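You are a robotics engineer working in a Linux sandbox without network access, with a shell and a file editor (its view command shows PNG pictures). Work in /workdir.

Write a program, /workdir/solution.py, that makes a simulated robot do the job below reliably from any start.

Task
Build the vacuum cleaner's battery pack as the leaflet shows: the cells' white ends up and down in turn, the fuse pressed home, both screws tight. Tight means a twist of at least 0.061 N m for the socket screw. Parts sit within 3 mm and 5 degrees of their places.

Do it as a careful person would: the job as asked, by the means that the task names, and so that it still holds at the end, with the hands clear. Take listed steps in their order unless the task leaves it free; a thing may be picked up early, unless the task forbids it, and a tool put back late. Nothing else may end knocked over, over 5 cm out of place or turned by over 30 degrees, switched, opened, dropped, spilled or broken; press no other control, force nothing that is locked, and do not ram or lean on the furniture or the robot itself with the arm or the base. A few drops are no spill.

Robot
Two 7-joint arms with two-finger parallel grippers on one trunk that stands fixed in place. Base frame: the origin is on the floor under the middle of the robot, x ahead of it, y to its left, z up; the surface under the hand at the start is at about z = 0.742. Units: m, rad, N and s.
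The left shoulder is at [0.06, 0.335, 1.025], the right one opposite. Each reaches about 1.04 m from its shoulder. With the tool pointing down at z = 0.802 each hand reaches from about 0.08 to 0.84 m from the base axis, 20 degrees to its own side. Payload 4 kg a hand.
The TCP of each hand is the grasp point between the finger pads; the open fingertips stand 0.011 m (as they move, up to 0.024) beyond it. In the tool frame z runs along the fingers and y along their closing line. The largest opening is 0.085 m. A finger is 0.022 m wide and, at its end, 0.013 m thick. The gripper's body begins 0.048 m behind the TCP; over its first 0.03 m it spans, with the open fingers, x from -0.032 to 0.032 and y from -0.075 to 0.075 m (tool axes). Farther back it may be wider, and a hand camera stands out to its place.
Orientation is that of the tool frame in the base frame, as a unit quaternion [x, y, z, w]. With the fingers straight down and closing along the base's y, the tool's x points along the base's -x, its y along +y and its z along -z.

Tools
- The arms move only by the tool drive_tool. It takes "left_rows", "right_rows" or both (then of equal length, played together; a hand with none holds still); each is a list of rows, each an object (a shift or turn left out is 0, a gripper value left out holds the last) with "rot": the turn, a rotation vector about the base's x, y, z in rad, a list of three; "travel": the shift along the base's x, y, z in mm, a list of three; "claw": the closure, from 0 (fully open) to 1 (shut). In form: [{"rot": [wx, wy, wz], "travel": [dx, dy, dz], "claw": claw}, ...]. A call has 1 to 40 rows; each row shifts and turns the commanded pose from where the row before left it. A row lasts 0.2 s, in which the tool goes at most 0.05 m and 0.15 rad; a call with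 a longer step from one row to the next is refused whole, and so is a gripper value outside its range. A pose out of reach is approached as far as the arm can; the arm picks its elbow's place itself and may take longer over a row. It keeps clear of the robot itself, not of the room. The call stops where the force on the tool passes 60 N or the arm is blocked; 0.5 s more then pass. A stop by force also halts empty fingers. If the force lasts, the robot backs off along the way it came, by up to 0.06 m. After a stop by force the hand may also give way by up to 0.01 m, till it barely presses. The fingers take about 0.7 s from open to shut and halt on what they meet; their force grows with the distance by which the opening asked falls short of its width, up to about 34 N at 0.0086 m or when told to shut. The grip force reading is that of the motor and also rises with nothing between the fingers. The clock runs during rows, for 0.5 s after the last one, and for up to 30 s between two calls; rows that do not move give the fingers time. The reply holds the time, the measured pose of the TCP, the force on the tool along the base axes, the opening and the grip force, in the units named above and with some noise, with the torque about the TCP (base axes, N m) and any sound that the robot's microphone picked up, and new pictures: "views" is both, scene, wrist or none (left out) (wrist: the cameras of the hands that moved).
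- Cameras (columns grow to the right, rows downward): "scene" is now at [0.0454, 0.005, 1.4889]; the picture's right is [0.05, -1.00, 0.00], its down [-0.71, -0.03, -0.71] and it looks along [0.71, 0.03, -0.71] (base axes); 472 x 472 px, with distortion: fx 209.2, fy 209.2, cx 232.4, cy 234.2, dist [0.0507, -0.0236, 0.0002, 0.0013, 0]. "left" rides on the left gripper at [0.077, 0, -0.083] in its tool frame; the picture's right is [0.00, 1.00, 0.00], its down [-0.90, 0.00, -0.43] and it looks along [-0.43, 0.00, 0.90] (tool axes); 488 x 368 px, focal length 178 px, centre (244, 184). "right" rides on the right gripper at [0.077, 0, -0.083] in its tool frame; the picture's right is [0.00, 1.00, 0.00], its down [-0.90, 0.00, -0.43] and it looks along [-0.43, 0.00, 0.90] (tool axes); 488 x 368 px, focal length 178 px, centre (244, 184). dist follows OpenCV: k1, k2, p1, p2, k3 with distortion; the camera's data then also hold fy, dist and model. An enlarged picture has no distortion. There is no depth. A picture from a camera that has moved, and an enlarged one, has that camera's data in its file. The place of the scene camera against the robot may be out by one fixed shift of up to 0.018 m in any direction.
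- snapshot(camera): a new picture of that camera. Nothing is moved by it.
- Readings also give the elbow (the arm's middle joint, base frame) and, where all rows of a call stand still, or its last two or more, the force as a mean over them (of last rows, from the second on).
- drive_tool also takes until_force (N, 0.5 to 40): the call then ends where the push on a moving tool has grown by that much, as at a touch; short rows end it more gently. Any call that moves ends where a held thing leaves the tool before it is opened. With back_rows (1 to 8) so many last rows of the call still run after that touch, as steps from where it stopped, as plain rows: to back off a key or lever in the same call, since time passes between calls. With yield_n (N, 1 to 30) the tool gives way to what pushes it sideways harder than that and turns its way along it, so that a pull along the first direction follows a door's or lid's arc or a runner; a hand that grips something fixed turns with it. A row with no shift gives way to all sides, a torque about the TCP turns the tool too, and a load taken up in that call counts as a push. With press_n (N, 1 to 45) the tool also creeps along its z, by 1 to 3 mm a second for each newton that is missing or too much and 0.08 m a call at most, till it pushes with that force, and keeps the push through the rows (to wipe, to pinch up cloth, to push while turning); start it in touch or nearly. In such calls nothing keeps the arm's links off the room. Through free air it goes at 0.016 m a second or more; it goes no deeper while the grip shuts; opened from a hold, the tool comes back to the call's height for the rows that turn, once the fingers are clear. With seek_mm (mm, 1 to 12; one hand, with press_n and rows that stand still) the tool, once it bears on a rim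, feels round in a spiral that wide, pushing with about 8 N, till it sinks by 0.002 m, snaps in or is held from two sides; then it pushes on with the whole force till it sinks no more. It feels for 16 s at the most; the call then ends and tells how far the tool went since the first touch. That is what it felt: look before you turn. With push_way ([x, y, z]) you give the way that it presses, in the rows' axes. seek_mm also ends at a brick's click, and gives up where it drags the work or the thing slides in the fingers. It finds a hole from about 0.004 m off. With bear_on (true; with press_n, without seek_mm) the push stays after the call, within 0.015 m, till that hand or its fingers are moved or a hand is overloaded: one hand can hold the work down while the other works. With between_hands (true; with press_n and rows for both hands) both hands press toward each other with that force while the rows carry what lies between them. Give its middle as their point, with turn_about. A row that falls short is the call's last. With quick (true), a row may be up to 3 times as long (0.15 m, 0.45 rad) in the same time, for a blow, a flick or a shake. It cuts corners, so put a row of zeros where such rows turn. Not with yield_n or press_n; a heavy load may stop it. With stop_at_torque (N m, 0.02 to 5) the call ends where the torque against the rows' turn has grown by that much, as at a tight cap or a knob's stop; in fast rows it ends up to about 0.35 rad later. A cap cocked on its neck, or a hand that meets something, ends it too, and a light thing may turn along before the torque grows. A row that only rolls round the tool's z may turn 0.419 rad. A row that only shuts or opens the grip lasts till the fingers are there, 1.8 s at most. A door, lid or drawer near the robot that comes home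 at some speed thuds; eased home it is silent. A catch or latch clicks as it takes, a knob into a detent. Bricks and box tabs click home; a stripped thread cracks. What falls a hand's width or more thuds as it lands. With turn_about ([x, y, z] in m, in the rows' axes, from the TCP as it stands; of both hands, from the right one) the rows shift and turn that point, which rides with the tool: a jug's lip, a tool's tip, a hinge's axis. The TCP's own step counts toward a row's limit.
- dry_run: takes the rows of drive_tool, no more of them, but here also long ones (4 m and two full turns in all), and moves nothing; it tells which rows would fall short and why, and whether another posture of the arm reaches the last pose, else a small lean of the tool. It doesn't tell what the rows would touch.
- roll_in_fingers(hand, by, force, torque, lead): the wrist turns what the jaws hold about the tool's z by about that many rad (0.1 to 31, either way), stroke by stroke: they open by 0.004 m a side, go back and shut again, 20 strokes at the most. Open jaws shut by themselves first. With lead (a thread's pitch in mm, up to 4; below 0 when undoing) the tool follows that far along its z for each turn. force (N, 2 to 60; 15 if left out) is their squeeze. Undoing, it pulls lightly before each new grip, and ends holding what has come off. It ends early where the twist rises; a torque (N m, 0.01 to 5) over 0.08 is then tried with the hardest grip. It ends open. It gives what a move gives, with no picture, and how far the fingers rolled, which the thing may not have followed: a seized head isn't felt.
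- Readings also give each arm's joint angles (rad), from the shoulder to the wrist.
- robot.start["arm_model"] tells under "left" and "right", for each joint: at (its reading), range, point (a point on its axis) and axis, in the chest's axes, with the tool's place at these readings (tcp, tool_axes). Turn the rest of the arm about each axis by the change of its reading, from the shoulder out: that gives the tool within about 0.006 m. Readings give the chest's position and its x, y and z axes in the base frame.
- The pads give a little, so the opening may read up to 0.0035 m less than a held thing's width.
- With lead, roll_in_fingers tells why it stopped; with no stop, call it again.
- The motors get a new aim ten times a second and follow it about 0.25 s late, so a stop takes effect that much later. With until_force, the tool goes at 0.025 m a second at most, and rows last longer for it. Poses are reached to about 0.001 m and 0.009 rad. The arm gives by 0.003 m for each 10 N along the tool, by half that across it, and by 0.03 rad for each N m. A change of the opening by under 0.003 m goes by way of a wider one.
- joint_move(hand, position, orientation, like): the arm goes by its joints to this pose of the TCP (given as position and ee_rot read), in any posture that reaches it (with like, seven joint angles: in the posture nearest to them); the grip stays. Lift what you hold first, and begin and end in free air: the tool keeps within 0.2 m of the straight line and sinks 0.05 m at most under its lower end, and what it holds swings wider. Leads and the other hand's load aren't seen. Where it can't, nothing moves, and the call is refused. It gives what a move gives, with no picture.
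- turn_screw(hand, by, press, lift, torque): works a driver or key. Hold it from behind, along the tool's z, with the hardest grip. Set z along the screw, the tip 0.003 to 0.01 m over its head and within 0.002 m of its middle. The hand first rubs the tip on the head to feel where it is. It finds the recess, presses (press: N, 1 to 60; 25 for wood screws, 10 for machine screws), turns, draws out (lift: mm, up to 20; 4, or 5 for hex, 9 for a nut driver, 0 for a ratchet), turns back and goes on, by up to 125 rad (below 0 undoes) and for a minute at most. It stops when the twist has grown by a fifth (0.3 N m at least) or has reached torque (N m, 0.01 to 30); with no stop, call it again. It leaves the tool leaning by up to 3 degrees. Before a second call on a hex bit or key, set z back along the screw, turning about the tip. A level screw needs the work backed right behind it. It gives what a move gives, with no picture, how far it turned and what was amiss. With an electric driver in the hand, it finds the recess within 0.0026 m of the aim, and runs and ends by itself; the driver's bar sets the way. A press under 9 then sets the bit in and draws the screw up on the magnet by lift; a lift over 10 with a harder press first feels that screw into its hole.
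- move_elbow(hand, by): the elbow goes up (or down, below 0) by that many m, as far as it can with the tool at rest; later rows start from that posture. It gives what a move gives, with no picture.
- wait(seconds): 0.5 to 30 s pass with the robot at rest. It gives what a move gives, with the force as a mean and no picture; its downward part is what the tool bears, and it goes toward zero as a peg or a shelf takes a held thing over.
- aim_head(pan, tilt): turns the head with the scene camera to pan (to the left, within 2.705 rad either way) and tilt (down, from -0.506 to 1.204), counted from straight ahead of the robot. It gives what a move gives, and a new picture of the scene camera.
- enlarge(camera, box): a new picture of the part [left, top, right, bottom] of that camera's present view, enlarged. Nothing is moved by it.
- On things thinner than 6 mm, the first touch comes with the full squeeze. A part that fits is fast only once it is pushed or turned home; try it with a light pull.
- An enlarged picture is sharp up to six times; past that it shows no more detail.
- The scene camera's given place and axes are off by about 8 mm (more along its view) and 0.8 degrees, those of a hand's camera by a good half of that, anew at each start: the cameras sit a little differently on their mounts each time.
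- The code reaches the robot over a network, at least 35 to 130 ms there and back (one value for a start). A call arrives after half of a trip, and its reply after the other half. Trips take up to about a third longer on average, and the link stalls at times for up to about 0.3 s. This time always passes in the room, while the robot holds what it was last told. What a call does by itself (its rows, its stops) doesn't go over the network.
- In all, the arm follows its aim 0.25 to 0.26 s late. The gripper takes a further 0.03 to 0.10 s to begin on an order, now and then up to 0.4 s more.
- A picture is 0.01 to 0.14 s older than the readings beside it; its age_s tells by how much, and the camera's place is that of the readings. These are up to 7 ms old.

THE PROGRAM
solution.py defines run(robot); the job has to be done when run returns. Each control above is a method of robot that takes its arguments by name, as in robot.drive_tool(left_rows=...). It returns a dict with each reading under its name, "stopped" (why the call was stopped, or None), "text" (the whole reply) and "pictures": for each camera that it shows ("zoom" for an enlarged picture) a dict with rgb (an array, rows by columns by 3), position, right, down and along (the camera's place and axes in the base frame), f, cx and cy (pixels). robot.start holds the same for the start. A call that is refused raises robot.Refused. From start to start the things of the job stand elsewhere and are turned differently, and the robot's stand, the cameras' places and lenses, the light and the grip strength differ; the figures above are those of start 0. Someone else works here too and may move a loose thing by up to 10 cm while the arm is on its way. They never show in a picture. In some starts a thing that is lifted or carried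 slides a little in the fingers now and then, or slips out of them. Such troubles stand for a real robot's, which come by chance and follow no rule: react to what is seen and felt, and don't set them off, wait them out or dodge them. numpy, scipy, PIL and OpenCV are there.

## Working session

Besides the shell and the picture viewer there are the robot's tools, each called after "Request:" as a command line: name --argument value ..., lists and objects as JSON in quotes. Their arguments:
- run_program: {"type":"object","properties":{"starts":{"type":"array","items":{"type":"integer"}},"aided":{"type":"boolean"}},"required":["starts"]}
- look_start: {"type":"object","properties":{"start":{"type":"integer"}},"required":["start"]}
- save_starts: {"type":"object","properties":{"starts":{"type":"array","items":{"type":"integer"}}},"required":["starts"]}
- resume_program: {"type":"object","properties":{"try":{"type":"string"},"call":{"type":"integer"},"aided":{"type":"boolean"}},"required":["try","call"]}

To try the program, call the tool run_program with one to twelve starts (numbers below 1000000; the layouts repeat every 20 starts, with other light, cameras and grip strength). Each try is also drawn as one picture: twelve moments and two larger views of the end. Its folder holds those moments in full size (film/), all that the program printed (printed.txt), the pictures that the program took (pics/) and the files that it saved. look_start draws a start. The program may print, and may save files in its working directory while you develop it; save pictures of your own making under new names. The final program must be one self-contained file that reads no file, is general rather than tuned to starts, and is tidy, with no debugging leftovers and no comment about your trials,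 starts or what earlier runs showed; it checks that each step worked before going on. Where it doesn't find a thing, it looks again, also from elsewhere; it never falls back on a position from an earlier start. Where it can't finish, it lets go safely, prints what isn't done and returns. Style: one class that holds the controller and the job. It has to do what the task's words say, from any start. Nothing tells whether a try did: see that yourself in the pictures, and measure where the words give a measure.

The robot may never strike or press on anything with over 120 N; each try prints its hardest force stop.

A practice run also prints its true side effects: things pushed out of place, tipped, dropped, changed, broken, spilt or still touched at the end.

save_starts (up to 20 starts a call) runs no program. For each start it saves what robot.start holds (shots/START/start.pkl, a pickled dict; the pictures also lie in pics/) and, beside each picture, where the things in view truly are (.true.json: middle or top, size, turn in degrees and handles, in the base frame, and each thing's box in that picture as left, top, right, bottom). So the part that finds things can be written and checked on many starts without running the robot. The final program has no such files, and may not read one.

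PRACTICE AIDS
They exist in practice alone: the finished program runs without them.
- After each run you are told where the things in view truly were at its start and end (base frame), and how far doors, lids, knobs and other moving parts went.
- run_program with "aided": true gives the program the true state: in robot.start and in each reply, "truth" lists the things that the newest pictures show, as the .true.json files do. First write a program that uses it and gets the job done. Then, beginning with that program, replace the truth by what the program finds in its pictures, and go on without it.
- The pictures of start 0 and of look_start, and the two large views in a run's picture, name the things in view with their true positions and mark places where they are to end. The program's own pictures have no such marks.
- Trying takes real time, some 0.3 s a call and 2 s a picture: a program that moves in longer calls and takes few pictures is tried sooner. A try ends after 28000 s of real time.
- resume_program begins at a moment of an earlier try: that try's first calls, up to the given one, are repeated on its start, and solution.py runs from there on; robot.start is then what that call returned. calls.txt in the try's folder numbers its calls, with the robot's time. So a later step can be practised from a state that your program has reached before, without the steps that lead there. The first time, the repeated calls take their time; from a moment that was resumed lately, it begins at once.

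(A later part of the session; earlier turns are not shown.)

```bash
cd /workdir && cat src/d_vision*
```

```text
    # ---- seeing ----

    def develop(self, hand, picture):
        """A view: the picture with its camera, and for each paint how likely each pixel shows it."""
        frame = shift(*picture['position'] * 1000 - self.origin)
        axes = np.column_stack([picture[axis] for axis in ('right', 'down', 'along')])
        frame[:3, :3] = Rotation.from_matrix(axes).as_matrix()
        image = picture['rgb'].astype(np.float32) + 6
        red, green, blue = cv2.split(np.log(cv2.GaussianBlur(image, (0, 0), 0.9)))
        hue = np.stack([red - green, blue - green], -1)
        bluish = hue[(green > 4) & (hue[..., 1] > hue[..., 0] + 0.04)]
        self.hues[hand] += np.histogram2d(*bluish.T, 160, [[-0.4, 0.4]] * 2)[0]
        commonest = cv2.GaussianBlur(self.hues[hand], (0, 0), 2).argmax()
        hue -= (np.array(divmod(commonest, 160)) + 0.5) / 200 - 0.4
        green -= np.median(np.r_[green[norm(hue, axis=-1) < 0.04], np.full(3000, 4.7)])
        paints = {paint: 0 for paint in PAINTS}
        for paint, *tint, light, spread, light_spread in COLOURS:
            off = ((hue + COLOURS[0][1:3] - tint) ** 2).sum(-1) / spread ** 2 + ((green - light) / light_spread) ** 2
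            paints[paint] += ((1 + off / 8) ** -5.5 / spread ** 2 / light_spread).astype(np.float32)
        paints['light'] += 1e4 * (image.min(-1) > 240)
        total = sum(paints.values()) + 1e-3
        paints = {paint: share / total for paint, share in paints.items()}
        usual = cv2.medianBlur(picture['rgb'][..., 1].copy(), 21) + 6.0
        paints['metal'] = np.clip(np.abs(np.log(image[..., 1] / usual)) * 4 - 0.6, 1 - paints['mat'], 1).astype(np.float32)
        hands = placed(gripper(self.opening(hand))[3:], self.pose(hand))
        hands += placed(gripper(self.opening(OTHER[hand])), self.pose(OTHER[hand]))
        return SimpleNamespace(hand=hand, tool=frame @ inv(CAMERA_MOUNT), hands=hands, image=image, paints=paints,
                               focus=picture['f'], centre=np.array([picture['cx'], picture['cy']]) - 0.5)

    def look(self, hands, points=None):
        """A view from each of the hands at rest, enlarged to the points or else to all that the fingers leave free."""
        self.send('wait', seconds=0.5)
        views = []
        for hand in hands:
            box = CLEAR_OF_FINGERS
            if points is not None:
                seen = carry(inv(self.pose(hand) @ self.mounts[hand]), points)
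                pixels = PICTURE_SIZE / 2 + FOCAL_LENGTH * seen[:, :2] / np.maximum(seen[:, 2:], 30)
                low, high = (np.clip(end, 0, PICTURE_SIZE) for end in (pixels.min(0), pixels.max(0)))
                half = PICTURE_SIZE / 2 * np.clip(((high - low + 24) / PICTURE_SIZE).max(), 1 / 6, 0.7)
                middle = np.clip((low + high) / 2, half, PICTURE_SIZE - half)
                box = np.rint(np.r_[middle - half, middle + half]).astype(int).tolist()
            views.append(self.develop(hand, self.send('enlarge', camera=hand, box=box)['pictures']['zoom']))
            reading = np.array(self.readings[hand + '_position']) * 1000 - self.origin
            self.reading_errors[hand].append(reading - views[-1].tool[:3, 3])
        return views

    def camera(self, view):
        return view.tool @ self.mounts[view.hand]

    def project(self, view, points):
        seen = carry(inv(self.camera(view)), points)
        return view.centre + view.focus * seen[..., :2] / np.maximum(seen[..., 2:], 1)

    def rays(self, view, pixels):
        ways = np.column_stack([(pixels - view.centre) / view.focus, np.ones(len(pixels))])
        return unit(ways @ self.camera(view)[:3, :3].T)

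    def calibrate(self, views):
        """Finds how the cameras sit on the hands, from the grid that is printed on the mat; tells whether all views agree."""
        lines = []
        for view in views:
            red = view.image[..., 0]
            ridge = cv2.GaussianBlur(red, (0, 0), 0.7) / cv2.GaussianBlur(red, (0, 0), 2) - 1
            plain = cv2.erode(cv2.blur(view.paints['mat'], (7, 7)), np.ones((7, 7))) > 0.6
            rows, columns = np.nonzero(plain & (ridge > 0.02))
            lines.append((np.column_stack([columns, rows]), np.sqrt(np.minimum(ridge[rows, columns], 0.08) - 0.02)))

        def on_mat(guess):
            for hand, change in zip(HANDS, guess[3:].reshape(2, 6)):
                self.mounts[hand] = CAMERA_MOUNT @ shift(*change[:3]) @ turn(*change[3:] / 300)
            spots = []
            for view, (pixels, _) in zip(views, lines):
                eye, rays = self.camera(view)[:3, 3], self.rays(view, pixels)
                spots.append(eye - rays * eye[2] / rays[:, 2:] - self.places['base'][:3, 3])
            return carry(turn(z=guess[2] / 300), np.vstack(spots))[:, :2] - guess[:2]

        def misses(guess):
            return (on_mat(guess) + GRID_PITCH / 2) % GRID_PITCH - GRID_PITCH / 2

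        guess = np.zeros(15)
        strength = np.concatenate([weights for _, weights in lines])
        guess[:2] = np.angle(strength @ np.exp(2j * PI * on_mat(guess) / GRID_PITCH)) * GRID_PITCH / 2 / PI
        for width in np.geomspace(9, 1, 16):
            off = misses(guess)
            slopes = np.stack([(wrap((misses(guess + step) - off) * 2 * PI / GRID_PITCH)).ravel()
                               for step in np.eye(15) * 0.01], 1) * GRID_PITCH / 2 / PI / 0.01
            weights = (strength[:, None] ** 2 * np.exp(-0.5 * (off / width) ** 2)).ravel()
            guess -= 1.5 * np.linalg.solve(slopes.T * weights @ slopes + np.eye(15) * 0.01, slopes.T * weights @ off.ravel())
        return np.mean(np.abs(misses(guess)).min(1) < 1.5) > 0.6

    def in_line(self, view, solids, others):
        """Those of the other solids that show close to the solids in a view."""
        pixels = self.project(view, corners(solids))
        low, high = pixels.min(0) - 25, pixels.max(0) + 25
        spreads = [self.project(view, body.corners) for body in others]
        return [body for body, spread in zip(others, spreads) if (spread.max(0) > low).all() and (spread.min(0) < high).all()]

    def outline(self, view, solids, others):
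        """The points where the solids should stand out in a view, with the way out and the paints on both sides."""
        eye = self.camera(view)[:3, 3]
        points, directions, faces = (np.concatenate([getattr(body, field) for body in solids])
                                     for field in ('points', 'directions', 'faces'))
        owners = np.repeat(np.arange(len(solids)), [len(body.points) for body in solids])
        facing = np.einsum('nfk,nk->nf', faces, eye - points) > 0
        pixels = self.project(view, points)
        keep = (facing[:, 0] != facing[:, 1]) & ((pixels > 4) & (pixels < PICTURE_SIZE - 5)).all(1)
        points, owners = points[keep], owners[keep]
        outward = unit(np.cross(directions[keep], points - eye))
        outward *= np.sign((outward * faces[keep].sum(1)).sum(1, keepdims=True))
        scene = solids + others
        inner, _ = cast(scene, eye, unit(points - 0.3 * outward - eye))
        outer, reach = cast(scene, eye, unit(points + 1.0 * outward - eye))
        paints = np.array([body.paint for body in scene] + ['mat'])
        keep = (inner == owners) & (reach > norm(points - eye, axis=1) - 4) & (paints[inner] != paints[outer])
        return points[keep], outward[keep], paints[inner][keep], paints[outer][keep]

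    def edges(self, view, points, outward, inner, outer, span):
        """How far out from each outline point the edge lies, how clearly it shows, and whether it can show at all."""
        pixel = norm(points - self.camera(view)[:3, 3], axis=1, keepdims=True) / view.focus
        pace = np.maximum(span / 12, 0.7 * pixel)
        offsets = np.arange(-16, 17) * pace
        pixels = self.project(view, points[:, None] + offsets[..., None] * outward[:, None])
        colours = sample(view.image, pixels)
        change = norm(colours[:, 5:-3] - colours[:, 3:-5], axis=-1) / np.sqrt(colours[:, 4:-4].sum(-1) + 50)
        evidence = np.where(np.isin(inner, ('metal', 'light')) | (outer == 'metal'), 0.5, 0.15)[:, None]
        showing = np.ones(len(points))
        for paint in set(PAINTS) & {*inner, *outer}:
            share = sample(view.paints[paint], pixels)
            sense = (inner == paint) * 1.0 - (outer == paint)
            evidence = evidence + np.maximum(sense[:, None] * (share[:, :-8] - share[:, 8:]), 0)
            showing -= 0.85 * (inner == paint) * share[:, [12, 20]].min(1)
        strength = change / (change + 2) * evidence * (colours[:, 8:, 0] * colours[:, :-8, 0] > 0)
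        peaks = (change[:, 1:-1] >= change[:, :-2]) & (change[:, 1:-1] > change[:, 2:])
        rated = strength[:, 1:-1] * peaks * np.exp(-0.5 * (offsets[:, 5:-5] / np.maximum(span, 3 * pixel)) ** 2 * 3)
        rows, best = np.arange(len(points)), rated.argmax(1)
        before, at, after = (change[rows, best + k] for k in range(3))
        fine = np.clip((before - after) / (2 * (before - 2 * at + after) - 1e-6), -0.5, 0.5)
        clarity = np.minimum(strength[rows, best + 1] * peaks[rows, best] / 0.4, 1)
        return offsets[rows, best + 5] + fine * pace[:, 0], clarity, showing, pixel[:, 0]

    def fit(self, shape, pose, views, others, slack, pivot=None, span=8.0):
        """Moves a shape until its outline lies on the edges in the views; gives its pose and the share that fits.

        The slack tells how far it may plausibly shift along and turn about the axes of the pivot.
        """
        if pivot is None:
            pivot = shift(*carry(pose, SHAPES[shape][0].corners.mean(0)))
        change, fitted = np.zeros(6), pose
        scenes = [(view, self.in_line(view, placed(SHAPES[shape], pose), others + view.hands)) for view in views]
        for width in np.r_[np.geomspace(span, 0.8, 6), 0.8]:
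            solids = placed(SHAPES[shape], fitted)
            outlines = [(view, self.outline(view, solids, scene)) for view, scene in scenes]
            found = [(*line[:3], *self.edges(view, *line, width)) for view, line in outlines if len(line[0])]
            if not found:
                return pose, 0.0
            points, outward, paints, offsets, clarity, showing, pixel = map(np.concatenate, zip(*found))
            levers = np.hstack([outward @ pivot[:3, :3], np.cross(points - pivot[:3, 3], outward) @ pivot[:3, :3]])
            step, prior, noise = np.zeros(6), np.array(slack, float) ** -2, 0.2 * width + 0.4 * pixel
            for _ in range(5):
                weights = clarity / (1 + ((offsets - levers @ step) / noise / 2) ** 2) ** 2 / noise ** 2 / 6
                step = np.linalg.solve(levers.T * weights @ levers + np.diag(prior), levers.T * weights @ offsets - prior * change)
            change += step
            fitted = pivot @ shift(*change[:3]) @ turn(*change[3:]) @ inv(pivot) @ pose
        agreed = showing * clarity * (np.abs(offsets - levers @ step) < 0.6 + 0.7 * pixel)
        overall = agreed.sum() / (showing.sum() + 5)
        groups = [paints == paint for paint in set(paints)] + list((outward @ fitted[:3, :3]).T ** 4)
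        return fitted, (overall + min((agreed @ group + 4 * overall) / (showing @ group + 4) for group in groups)) / 2

    def surroundings(self, *but):
        """The solids of all things whose places are known."""
        return [body for name, pose in self.places.items() if name not in but
                for body in placed(SHAPES[kind(name)], pose)]

    def masks(self, views, solids):
        """For each view, an image that is 0 where the solids show and 1 elsewhere."""
        masks = [np.ones(view.image.shape[:2], np.float32) for view in views]
        for (view, mask), body in itertools.product(zip(views, masks), solids):
            corners = self.project(view, body.corners).clip(-5000, 5000)
            cv2.fillConvexPoly(mask, cv2.convexHull(corners.round().astype(np.int32)), 0)
        return masks

    def from_above(self, view, image, area, height):
        """An image of a view as a map of an area (its two corners) at a height."""
        frame = inv(self.camera(view)) @ shift(*area[0], height)
        lens = np.array([[view.focus, 0, view.centre[0]], [0, view.focus, view.centre[1]], [0, 0, 1]])
        return cv2.warpPerspective(image, lens @ frame[:3, [1, 0, 3]] * [MAP_PITCH, MAP_PITCH, 1],
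                                   np.rint((area[1] - area[0])[::-1] / MAP_PITCH).astype(int),
                                   flags=cv2.WARP_INVERSE_MAP | cv2.INTER_LINEAR)

    def chart(self, views, masks, paint, area, height):
        """Two maps: how much the views agree on a paint at a height, and how well they see each place."""
        total = sum(self.from_above(view, np.dstack([view.paints[paint] * mask, mask]), area, height)
                    for view, mask in zip(views, masks))
        return total[..., 0] / (total[..., 1] + 0.15), total[..., 1] / (total[..., 1] + 0.15)

    def candidates(self, shape, views, masks, area):
        """The likeliest poses of a shape with their scores, by the paints that it would show from above."""
        found = []
        for rest in RESTING[shape]:
            solids = placed(SHAPES[shape], rest)
            half = int(max(norm(body.corners[:, :2], axis=1).max() for body in solids) / MAP_PITCH) + 6
            spots = np.mgrid[-half:half + 1, -half:half + 1, 100:101].reshape(3, -1).T * MAP_PITCH
            first, depth = (result.reshape(2 * half + 1, -1)
                            for result in cast(solids, spots, np.tile([0, 0, -1], (len(spots), 1))))
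            paints = np.array([body.paint for body in solids] + ['mat'])[first]
            paints[(first >= 0) & (solids[0].paint == 'metal')] = 'metal'
            shares = {paint: np.sqrt(np.mean(paints == paint)) for paint in set(paints.flat) - {'mat'}}
            charts = {paint: self.chart(views, masks, paint, area, np.mean(100 * MAP_PITCH - depth[paints == paint]))
                      for paint in shares}
            agreed, seen = charts[max(shares, key=shares.get)]
            body = (first >= 0).astype(np.float32)
            ring = cv2.dilate(body, np.ones((9, 9))) - cv2.dilate(body, np.ones((3, 3)))

            def mean_under(chart, stamp, yaw):
                stamp = cv2.warpAffine(stamp.astype(np.float32), cv2.getRotationMatrix2D((half, half), yaw, 1), stamp.shape)
                return cv2.filter2D(chart, -1, stamp / stamp.sum(), borderType=cv2.BORDER_CONSTANT)

            yaws = np.arange(0, 360 / (SYMMETRY.get(shape, 1) if abs(rest[2, 2]) > 0.9 else 1), min(15, 220 / half))
            scores = []
            for yaw in yaws:
                matches = [share * mean_under(charts[paint][0] ** 2, paints == paint, yaw) for paint, share in shares.items()]
                match = np.sqrt(np.abs(sum(matches) * matches[np.argmax(list(shares.values()))]))
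                scores.append(match * mean_under(seen - agreed, ring, yaw) ** 2 / (mean_under(seen, body, yaw) + 0.2))
            scores = np.array(scores) / math.sqrt(sum(shares.values()) * max(shares.values()))
            for _ in range(4):
                turned, *spot = np.unravel_index(scores.argmax(), scores.shape)
                pose = shift(*area[0] + np.array(spot) * MAP_PITCH) @ turn(z=math.radians(yaws[turned])) @ rest
                found.append((scores.max(), pose))
                rows, columns = (slice(max(index - half // 2, 0), index + half // 2 + 1) for index in spot)
                scores[np.cos(np.radians(yaws - yaws[turned])) > 0, rows, columns] = 0
        return sorted(found, key=lambda entry: -entry[0])

    def find(self, name, views, area, slacks=(LEVEL,), hints=()):
        """Searches an area in the views for a thing; gives its likely poses with their quality, the best first."""
        shape, others = kind(name), self.surroundings(name)
        candidates = self.candidates(shape, views, self.masks(views, others), area)[:5]
        top = candidates[0][0] + 1e-6
        results = []
        for score, pose in [entry for entry in candidates if entry[0] > top / 2] + [(top, hint) for hint in hints]:
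            for index, slack in enumerate(slacks):
                pose, quality = self.fit(shape, pose, views, others, slack)
                results.append((quality * (score / top) ** 0.3 - 0.06 * index, quality, pose))
        return [(pose, quality) for _, quality, pose in sorted(results, key=lambda entry: -entry[0])]

    def overview(self, middle, twists):
        """Views from both hands, which turn above the two halves of the work area."""
        views = []
        for twist in twists:
            spots = {hand: self.hand_at(hand, np.r_[middle + [0, 205 * SIDE[hand]], 250], twist * SIDE[hand]) for hand in HANDS}
            self.drive({hand: self.route(hand, spot @ turn(y=-0.26)) for hand, spot in spots.items()})
            views += self.look(HANDS)
        return views

    def close_views(self, name, pose):
        """Two views from different sides of the place where a thing is thought to be."""
        body = carry(pose, corners(SHAPES[kind(name)]))
        middle = np.r_[body.mean(0)[:2], 190 + 0.8 * body[:, 2].max()]
        hand = 'left' if middle[1] > self.places['base'][1, 3] - 30 else 'right'
        self.stand_by(OTHER[hand], middle)
        views = []
        for side in (-45, 45):
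            self.travel(hand, self.within_reach(hand, self.hand_at(hand, middle) @ shift(-35, side)))
            views += self.look([hand])
        return views

    def recognise(self, name, views, pose):
        """Notes the place of a thing if close views show it near a pose; tells whether they do."""
        area = pose[:2, 3] + [[-170, -170], [170, 170]]
        pose, quality = self.find(name, views, area, (LEVEL, TILTED), [pose])[0]
        if quality > GOOD_FIT:
            self.places[name] = pose
        return quality > GOOD_FIT

    def locate(self, name):
        """Looks for a thing where it was last, and then all over the work area."""
        if self.recognise(name, self.close_views(name, self.places[name]), self.places[name]):
            return
        for ahead, twists in ((50, (2.25, 0.75, -0.75, -2.25)), (0, (-1.5, 0, 1.5, 2.7))):
            views = self.overview(self.places['base'][:2, 3] + [ahead, 0], twists)
            for pose, _ in self.find(name, views, self.area)[:3]:
                if self.recognise(name, self.close_views(name, pose), pose):
                    return
        raise Setback(f'the {name} is nowhere to be seen')

    def find_base(self):
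        """Finds the base in its jig and calibrates the cameras; gives views of all around it."""
        for middle in ((450, 50), (400, -100), (400, 200)):
            views = self.overview(np.array(middle), [2.25])
            area = middle + np.array([[-220, -300], [220, 300]])
            self.places = {'base': self.candidates('jig', views, self.masks(views, []), area)[0][1]}
            views = self.overview(self.places['base'][:2, 3] + [50, 0], (2.25, 0.75, -0.75, -2.25))
            if self.calibrate(views):
                jig, quality = self.fit('jig', self.places['base'], views, self.surroundings(), LEVEL, span=12)
                self.places['jig'] = jig
                self.places['base'] = max((self.fit('base', jig @ way, views, self.surroundings('base'), IN_PACK, span=2)
                                           for way in ways(2)), key=lambda result: result[1])[0]
                if quality > 0.5:
                    return views
        raise Setback('the base is nowhere to be seen')

    def survey(self):
        """Finds the base, the loose parts and the fixtures around them."""
        for hand in HANDS:
            self.untangle(hand)
        views = self.find_base()
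        self.area = WORK_AREA + self.places['base'][:2, 3]
        self.places['stand'] = self.find('stand', views, self.area)[0][0]
        self.places['driver'] = self.places['stand'] @ RESTING['driver'][0]
        for name in ('hood', 'board'):
            self.places[name] = self.find(name, views, self.area)[0][0]
            views += self.close_views(name, self.places[name])
            if not self.recognise(name, views[-2:], self.places[name]):
                self.locate(name)
        for name in ['upper carrier', 'lower carrier', *CELLS, 'fuse', *SCREWS]:
            self.places[name] = self.find(name, views, self.area)[0][0]
        self.places.update(zip(CELLS, sorted((self.places[name] for name in CELLS), key=lambda pose: -pose[1, 3])))
        self.chart_clutter(views)
```

```bash
cd /workdir && cat src/e_plan* src/f_handle* src/g_job*
```

```text
    # ---- planning ----

    def chart_clutter(self, views):
        """Maps the fixtures on the mat as low things, and all that stands behind the mat as a steep slope."""
        mat = np.max([self.from_above(view, cv2.blur(view.paints['mat'], (3, 3)), self.area, 4) for view in views], axis=0)
        mat = cv2.morphologyEx(np.uint8(mat > 0.5), cv2.MORPH_OPEN, np.ones((3, 3)))
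        loose = [body for name in self.loose() for body in placed(SHAPES[kind(name)], self.places[name])]
        mat |= cv2.dilate(np.uint8(self.heights(loose) > 0), np.ones((9, 9)))
        behind = np.maximum.accumulate(cv2.morphologyEx(mat, cv2.MORPH_OPEN, np.ones((11, 11)))[::-1])[::-1] == 0
        behind[:len(behind) * 3 // 5] = False
        self.clutter = np.maximum(9.0 * (mat == 0), np.minimum(behind.cumsum(0) * MAP_PITCH * 2.5, 270))

    def loose(self):
        return [name for name in self.places if kind(name) in GRASPS and name not in self.fitted]

    def cells_of_map(self, points):
        cells = np.rint((points[:, :2] - self.area[0]) / MAP_PITCH).astype(np.int32)
        return cells.clip(0, np.rint((self.area[1] - self.area[0]) / MAP_PITCH).astype(np.int32) - 1)

    def heights(self, solids):
        heights = np.zeros(np.rint((self.area[1] - self.area[0]) / MAP_PITCH).astype(int), np.float32)
        for body in sorted(solids, key=lambda body: body.corners[:, 2].max()):
            cv2.fillConvexPoly(heights, cv2.convexHull(self.cells_of_map(body.corners)[:, ::-1].copy()), body.corners[:, 2].max())
        return heights

    def relief(self, *but):
        """Maps of the heights of everything but these things, each with a wider margin than the last."""
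        heights = np.maximum(self.clutter, self.heights(self.surroundings(*but)))
        return np.array([cv2.dilate(heights, cv2.getStructuringElement(cv2.MORPH_ELLIPSE, (size, size))) for size in (1, 3, 5, 11)])

    def crowding(self, relief, points):
        """A cost for points that are inside of something or close to it."""
        rows, columns = self.cells_of_map(points).T
        return (relief[:, rows, columns] - points[:, 2]).max(1).clip(0, 5) @ [30, 5, 1.2, 0.3]

    def options(self, name, poses, rise, relief, picking=False):
        """For each hand and grasp that can hold a part at one of the poses, the cheapest of these."""
        best = {}
        for pose, (index, grasp) in itertools.product(poses, enumerate(GRASPS[kind(name)])):
            tool = pose @ (grasp.entry if picking else grasp.pose)
            turning_a_screw = name == 'driver' and pose[2, 3] > 100
            strains = {hand: max(self.strain(hand, tool), self.strain(hand, shift(z=rise) @ tool)) for hand in HANDS}
            if tool[2, 2] > (-0.99 if turning_a_screw else -0.3) or min(strains.values()) == math.inf:
                continue
            shared = grasp.cost + 5 * (1 + tool[2, 2]) + self.crowding(relief, carry(tool, grasp.points))
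            for hand, strain in strains.items():
                crossing = max(0, SIDE[hand] * (self.places['base'][1, 3] - tool[1, 3])) / 40
                cost = shared + strain + crossing - SIDE[hand] * tool[1, 0] / 2 + self.failures.get((name, hand, index), 0)
                if cost < getattr(best.get((hand, index)), 'cost', math.inf):
                    best[hand, index] = SimpleNamespace(cost=cost, hand=hand, index=index, grasp=grasp, pose=pose,
                                                        twist=self.wrist_angles(hand, tool)[1])
        return list(best.values())

    def meeting(self, pick, put):
        """Where a part is passed from hand to hand, with the hands leaning alike to both sides, and the cost of that."""
        left, right = (option.grasp for option in sorted((pick, put), key=lambda option: option.hand))
        across = unit(right.pose[:3, 2] - left.pose[:3, 2])
        ahead = unit(np.cross(across, 0.01 * left.pose[:3, 0] - left.pose[:3, 2] - right.pose[:3, 2]))
        pose = shift()
        pose[:3, :3] = ahead, across, np.cross(ahead, across)
        middle = carry(pose, (left.pose[:3, 3] + right.pose[:3, 3]) / 2)
        lowest = min(carry(pose @ grasp.pose, grasp.points)[:, 2].min() for grasp in (left, right))
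        pose = shift(*self.places['base'][:2, 3] + [75, 0] - middle[:2], 178 - lowest) @ pose
        cost = penalty(gap(left.solids, carry(inv(left.pose) @ right.pose, right.points)).min(), 8, 0.5)
        for option in (pick, put):
            tool = pose @ option.grasp.pose
            cost += self.strain(option.hand, tool) + abs(self.wrist_angles(option.hand, tool)[1] - option.twist) / 2
        return pose, cost

    def plan(self, name, goals, rise, without=None):
        """The cheapest way to bring a part to one of the goals, with one hand or from one hand to the other."""
        relief = self.relief(name, without, *[other for other in self.loose() if kind(other) == kind(name) == 'cell'])
        if self.load:
            picks, covered = [self.load.option], -self.load.option.cost
        else:
            picks = self.options(name, [self.places[name]], 30, relief, picking=True)
            body = carry(self.places[name], cloud(SHAPES[kind(name)]))
            body[:, 2] = max(body[:, 2].max(), 9)
            covered = self.crowding(relief, body)
        best = SimpleNamespace(cost=math.inf)
        pairs = [(covered + pick.cost + put.cost + 25 * (pick.hand != put.hand), pick, put)
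                 for pick, put in itertools.product(picks, self.options(name, goals, rise, relief))
                 if pick.hand != put.hand or pick.index == put.index]
        for cost, pick, put in sorted(pairs, key=lambda pair: pair[0])[:400]:
            if cost < best.cost:
                meeting, extra = self.meeting(pick, put) if pick.hand != put.hand else (None, abs(pick.twist - put.twist) / 2)
                if cost + extra < best.cost:
                    best = SimpleNamespace(cost=cost + extra, pick=pick, put=put, meeting=meeting)
        return best

    def free_places(self, name):
        """Poses on the mat at which a part would be out of the way."""
        shape = kind(name)
        taken = np.uint8(self.clutter > 0) | cv2.dilate(np.uint8(self.heights(self.surroundings(name)) > 0), np.ones((31, 31)))
        room = cv2.distanceTransform(np.pad(1 - taken, 1), cv2.DIST_L2, 5)[1:-1, 1:-1]
        spots = np.mgrid[-80:231:15, -200:381:15].reshape(2, -1).T + self.places['base'][:2, 3]
        upright = (self.pose(self.load.hand) @ self.load.pose if self.load else self.places[name])[2, :3]
        rest = max(RESTING[shape], key=lambda pose: pose[2, :3] @ upright)
        found = []
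        for way in ways(8):
            body = carry(way @ rest, cloud(SHAPES[shape]))[::7, :2]
            rooms = np.array([room[tuple(self.cells_of_map(body + spot).T)].min() for spot in spots])
            for _ in range(3):
                found.append((rooms.max(), shift(*spots[rooms.argmax()]) @ way @ rest))
                rooms[norm(spots - spots[rooms.argmax()], axis=1) < 70] = 0
        return [pose for _, pose in sorted(found, key=lambda entry: -entry[0])[:12]]

    # ---- handling parts ----

    def grip(self, name, option):
        """Closes a hand on a part, which becomes the load."""
        hand, grasp = option.hand, option.grasp
        self.set_opening(hand, 0)
        if abs(self.opening(hand) - grasp.width) > 3.5:
            raise Setback(f'the {hand} hand closed on {self.opening(hand):.0f} mm, which is not the {name}')
        self.load = SimpleNamespace(name=name, hand=hand, grasp=grasp, option=option, pose=inv(grasp.pose))

    def let_go(self, hand, opening):
        """Opens a hand and draws it back from what it held."""
        self.set_opening(hand, opening)
        self.move(hand, self.within_reach(hand, self.pose(hand) @ shift(z=-50)), step=20)

    def hover_distance(self, name, grasp):
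        """How far a hand has to draw back from a grasp for its fingertips to be clear of the part."""
        return 38 - carry(inv(grasp.pose), corners(SHAPES[kind(name)]))[:, 2].min()

    def pick(self, name, option):
        """Checks from close by that a part is where it is expected, and takes it."""
        hand, grasp = option.hand, option.grasp
        self.stand_by(OTHER[hand], self.places[name][:2, 3])
        hover = self.within_reach(hand, self.places[name] @ grasp.entry @ shift(z=-self.hover_distance(name, grasp)))
        self.travel(hand, self.within_reach(hand, shift(z=max(0, 115 - hover[2, 3])) @ hover), opening=grasp.opening)
        if hover[2, 3] < 115 and self.feel(hand, hover, force=12):
            raise Setback(f'something is in the way to the {name}')
        views = self.look([hand], carry(self.places[name], corners(SHAPES[kind(name)])))
        pose, quality = self.fit(kind(name), self.places[name], views, self.surroundings(name), LEVEL)
        if quality < GOOD_FIT:
            raise Setback(f'the {name} is not where it was')
        self.places[name] = pose
        hover = pose @ grasp.entry @ shift(z=12 - self.hover_distance(name, grasp))
        self.move(hand, hover, step=15)
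        self.settle(hand, hover)
        self.feel(hand, pose @ grasp.entry)
        if norm(step_between(self.pose(hand), pose @ grasp.entry)[0]) > 4:
            raise Setback(f'the fingers do not get around the {name}')
        self.settle(hand, pose @ grasp.entry, 0.6)
        self.grip(name, option)
        del self.places[name]
        self.move(hand, self.within_reach(hand, shift(z=45) @ self.pose(hand)), step=12)

    def measure_hold(self):
        """Sees with both cameras how the part lies in the fingers."""
        load = self.load
        if abs(self.opening(load.hand) - load.grasp.width) > 3.5:
            raise Setback(f'the {load.name} is no longer held as it was')
        shape, tool = kind(load.name), self.pose(load.hand)
        body = carry(tool @ load.pose, corners(SHAPES[shape]))
        views = self.look(HANDS, np.vstack([body, body - [0, 0, 12]]))
        tool, others = views[HANDS.index(load.hand)].tool, self.surroundings()
        pivot = tool @ shift(z=tip_length(load.grasp.width) - 5)
        pose, quality = None, 0.0
        for slide in (0, 8, -8, 18):
            if quality < 0.7:
                result = self.fit(shape, pivot @ shift(z=slide) @ inv(pivot) @ tool @ load.pose, views, others, IN_FINGERS, pivot, 6)
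                pose, quality = max((pose, quality), result, key=lambda entry: entry[1])
        if quality > 0.4:
            load.pose = inv(tool) @ pose

    def hand_over(self, meeting, option):
        """Passes the part to the other hand, which takes it with another grasp."""
        load, taker, grasp = self.load, option.hand, option.grasp
        self.stand_by(taker)
        self.travel(load.hand, meeting @ load.grasp.pose)
        self.travel(taker, self.within_reach(taker, meeting @ grasp.pose @ shift(z=-120)), opening=grasp.opening)
        hover = shift(z=-self.hover_distance(load.name, grasp) - 25)
        self.move(taker, meeting @ grasp.pose @ hover, step=25)
        self.measure_hold()
        goal = self.pose(load.hand) @ load.pose @ grasp.pose
        self.move(taker, goal @ hover @ shift(z=33), step=15)
        self.settle(taker, goal @ hover @ shift(z=33), 0.7)
        if self.feel(taker, goal):
            raise Setback(f'the {taker} hand does not get around the {load.name}')
        self.settle(taker, goal, 0.6)
        self.grip(load.name, option)
        self.let_go(load.hand, load.grasp.opening + 10)

    def fetch(self, name, goals, rise=30, tidy=2):
        """Gets a part into a hand that can take it to one of the goals, and gives that goal."""
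        plan = self.plan(name, goals, rise)
        if tidy and not self.load and plan.cost > 50:
            costs = {other: self.plan(name, goals, rise, other).cost + 25 for other in BULKY if other in self.loose() and other != name}
            if name != 'driver':
                costs[name] = self.plan(name, self.free_places(name), 30).cost + 62
            if costs and min(costs.values()) < plan.cost:
                self.set_aside(min(costs, key=costs.get))
                return self.fetch(name, goals, rise, tidy - 1)
        if plan.cost > 200:
            raise Setback(f'there is no way to handle the {name}')
        self.tried = name, plan.pick.hand, plan.pick.index
        if not self.load:
            self.pick(name, plan.pick)
        if plan.meeting is not None:
            self.hand_over(plan.meeting, plan.put)
        return plan.put.pose

    def bring_over(self, goal, height):
        """Measures the hold beside the goal, and brings the part over the goal with its lowest point at a height."""
        load = self.load
        self.stand_by(OTHER[load.hand], *[goal[:2, 3]] * int(abs(goal[1, 3] - self.places['base'][1, 3]) > 100))
        over = shift(z=height - carry(goal, corners(SHAPES[kind(load.name)]))[:, 2].min()) @ goal
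        self.travel(load.hand, self.within_reach(load.hand, shift(-STAGE) @ over @ inv(load.pose)))
        self.measure_hold()
        self.move(load.hand, self.within_reach(load.hand, over @ inv(load.pose)), step=30)

    def height_over(self, goal):
        """How far the part in the hand is above a goal."""
        return (self.pose(self.load.hand) @ self.load.pose)[2, 3] - goal[2, 3]

    def insert(self, goal):
        """Lowers the part into its seat and lets go of it there. Where it catches, it is tried a little to the side."""
        load = self.load
        entry, force, seek = FITTING[kind(load.name)][:3]
        for nudge in NUDGES:
            if not any(nudge):
                self.bring_over(goal, 120)
            tool = goal @ shift(*nudge) @ inv(load.pose)
            if not self.feel(load.hand, shift(z=entry + 3) @ tool):
                self.settle(load.hand, shift(z=entry + 3) @ tool)
                if entry < 20 or not self.feel(load.hand, shift(z=6) @ tool, force):
                    self.feel(load.hand, shift(z=-3) @ tool, force, step=2)
                self.height_over(goal)
                self.bear(load.hand, force)
                if seek and entry - 4 < self.height_over(goal) < entry + 3:
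                    self.bear(load.hand, force + 1, seek_mm=seek)
                    self.bear(load.hand, force)
            if self.height_over(goal) < 2.5:
                self.release(goal)
                return
            self.move(load.hand, shift(z=max(3, entry + 3 - self.height_over(goal))) @ self.pose(load.hand), step=10)
        raise Setback(f'the {load.name} does not go into its place')

    def release(self, pose):
        load, self.load = self.load, None
        self.places[load.name] = pose
        self.let_go(load.hand, load.grasp.opening)

    def set_aside(self, name):
        """Lays a part down on a free spot of the mat."""
        goal = self.fetch(name, self.free_places(name), tidy=0)
        hand = self.load.hand
        self.stand_by(OTHER[hand], goal[:2, 3])
        self.travel(hand, self.within_reach(hand, shift(z=35) @ goal @ inv(self.load.pose)))
        self.feel(hand, shift(z=-12) @ goal @ inv(self.load.pose), force=5, step=3)
        self.release(goal)

    def press(self, hand, point, force):
        """Presses on a point with shut fingers; gives how far above it they were held up."""
        spot = shift(*point + [0, 0, tip_length(0)]) @ turn(z=self.lean_and_yaw(self.pose(hand))[1]) @ DOWN
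        spot = self.within_reach(hand, spot)
        self.move(hand, shift(z=spot[2, 3] + 22 - self.pose(hand)[2, 3]) @ shift(*spot[:2, 3] - self.pose(hand)[:2, 3]) @ self.pose(hand),
                  shift(z=22) @ spot, step=20)
        self.set_opening(hand, 0)
        touched = self.feel(hand, shift(z=-6 - force / 3) @ spot, force, step=3)
        self.note('  press0', self.pose(hand)[2, 3] - spot[2, 3])
        self.bear(hand, force)
        self.note('  press1', self.pose(hand)[2, 3] - spot[2, 3], self.readings[hand + '_contact_force'])
        self.bear(hand, force, bear_on=True)
        self.note('  press2', self.pose(hand)[2, 3] - spot[2, 3], self.readings[hand + '_contact_force'])
        height = self.pose(hand)[2, 3] - spot[2, 3]
        self.move(hand, shift(z=25) @ spot, step=20)
        return height if touched else -math.inf

    # ---- the job ----

    def seat(self, name):
        """The pose that a part has in the finished pack."""
        shape = kind(name)
        if shape == 'cell':
            number = int(name[-1])
            upright = shift(z=2) if number % 2 else shift(z=67) @ turn(x=PI)
            return self.places['lower carrier'] @ shift(POCKETS[number - 1]) @ upright
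        if shape == 'upper carrier':
            strays = [carry(self.places[cell], [0, 0, 32.5]) - carry(self.seat(cell), [0, 0, 32.5]) for cell in CELLS]
            return shift(*np.mean(strays, axis=0)[:2]) @ self.places['lower carrier'] @ shift(z=60.4)
        if shape == 'screw':
            return self.places['hood'] @ shift(POSTS[SCREWS.index(name)], 0, 81)
        below, place = {'lower carrier': ('base', shift(z=4)), 'board': ('upper carrier', shift(z=10.3)),
                        'fuse': ('board', shift(FUSE_SLOT, 0, 2)), 'hood': ('base', shift(z=10))}[shape]
        return self.places[below] @ place

    def fit_part(self, name):
        """Puts a part into the pack and checks by touch and by sight that it sits there."""
        shape, seat = kind(name), self.seat(name)
        entry, _, _, point, force = FITTING[shape]
        goal = self.fetch(name, [seat @ way for way in ways(PLACINGS.get(shape, 1))], max(entry + 5, 30))
        hand = self.load.hand
        self.insert(goal)
        self.places[name] = shift(z=-3 * (shape == 'screw')) @ seat
        if point:
            height = self.press(hand, carry(seat, point), force)
            self.note('press', name, height)
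            if abs(height) > 3.5:
                raise Setback(f'the {name} does not sit at its height')
        if shape != 'lower carrier':
            self.check_pack(hand, [cell for cell in CELLS if cell in self.fitted and shape == 'cell'] + [name])
        self.fitted.add(name)

    def check_pack(self, hand, names):
        """Looks at parts in the pack from beside it, and notes their exact places."""
        body = np.vstack([carry(self.places[name], corners(SHAPES[kind(name)])) for name in names])
        spot = shift(*body.mean(0)[:2] - [STAGE, 0], body[:, 2].max() + 85) @ turn(z=self.lean_and_yaw(self.pose(hand))[1]) @ DOWN
        self.move(hand, self.within_reach(hand, shift(z=spot[2, 3] - self.pose(hand)[2, 3]) @ self.pose(hand)),
                  self.within_reach(hand, spot), opening=60)
        views = self.look(HANDS, body)
        for name in names:
            pose, quality = self.fit(kind(name), self.places[name], views, self.surroundings(name), IN_PACK, span=3)
            if quality > 0.4:
                self.places[name] = pose

    def tighten(self, name):
        """Turns a screw in with the screwdriver till the twist rises."""
        head = self.places[name][:2, 3]
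        for _ in range(8):
            goal = self.fetch('driver', [shift(*head, 113) @ way for way in ways(8)], 3)
            load = self.load
            self.bring_over(goal, 125)
            tool = shift(*goal[:3, 3]) @ turn(z=self.lean_and_yaw(self.pose(load.hand))[1]) @ DOWN @ shift(*-load.pose[:3, 3])
            self.move(load.hand, tool, step=8)
            self.settle(load.hand, tool)
            reply = self.send('turn_screw', hand=load.hand, by=125, press=10, lift=5, torque=0.12)
            depth = -self.height_over(goal)
            self.note('turn', depth, reply['stopped'], reply['text'][-300:])
            self.move(load.hand, shift(z=depth + 15) @ self.pose(load.hand), step=10)
            if 'twist has grown' in (reply['stopped'] or ''):
                return
        raise Setback(f'{name} does not get tight')

    def return_driver(self):
        self.insert(self.fetch('driver', [self.driver_home], 45))

    def recover(self, name):
        """Frees the hands after a setback and finds the part again."""
        self.failures[self.tried] = self.failures.get(self.tried, 0) + 4
        load = self.load
        if load and abs(self.opening(load.hand) - load.grasp.width) > 3.5:
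            self.places[load.name] = shift(*self.pose(load.hand)[:2, 3]) @ RESTING[kind(load.name)][0]
            self.load = load = None
        for hand in HANDS:
            if not load or load.hand != hand:
                self.let_go(hand, min(FULL_OPENING, self.opening(hand) + 8 * (self.readings[hand + '_finger_force'] > 8)))
        if load:
            self.move(load.hand, self.within_reach(load.hand, self.raised(load.hand, self.pose(load.hand))), step=20)
            if load.name == 'driver':
                return self.return_driver()
            self.set_aside(load.name)
            name = load.name
        self.locate(name)

    def attempt(self, step, name, part):
        for count in range(3):
            try:
                if count:
                    self.recover(part)
                return step(name)
            except (Setback, self.robot.Refused) as trouble:
                print(f'{name}: {trouble}')
        raise Setback(f'gave up on the {name}')

    def run(self):
        self.survey()
        self.driver_home = self.places['driver']
        for name in ['lower carrier', *CELLS, 'upper carrier', 'board', 'fuse', 'hood', *SCREWS]:
            self.attempt(self.fit_part, name, name)
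        for name in SCREWS:
            self.attempt(self.tighten, name, 'driver')
        self.return_driver()
        for hand in HANDS:
            self.stand_by(hand)

    def note(self, *things):
        pass


def run(robot):
    BatteryPackJob(robot).run()
```

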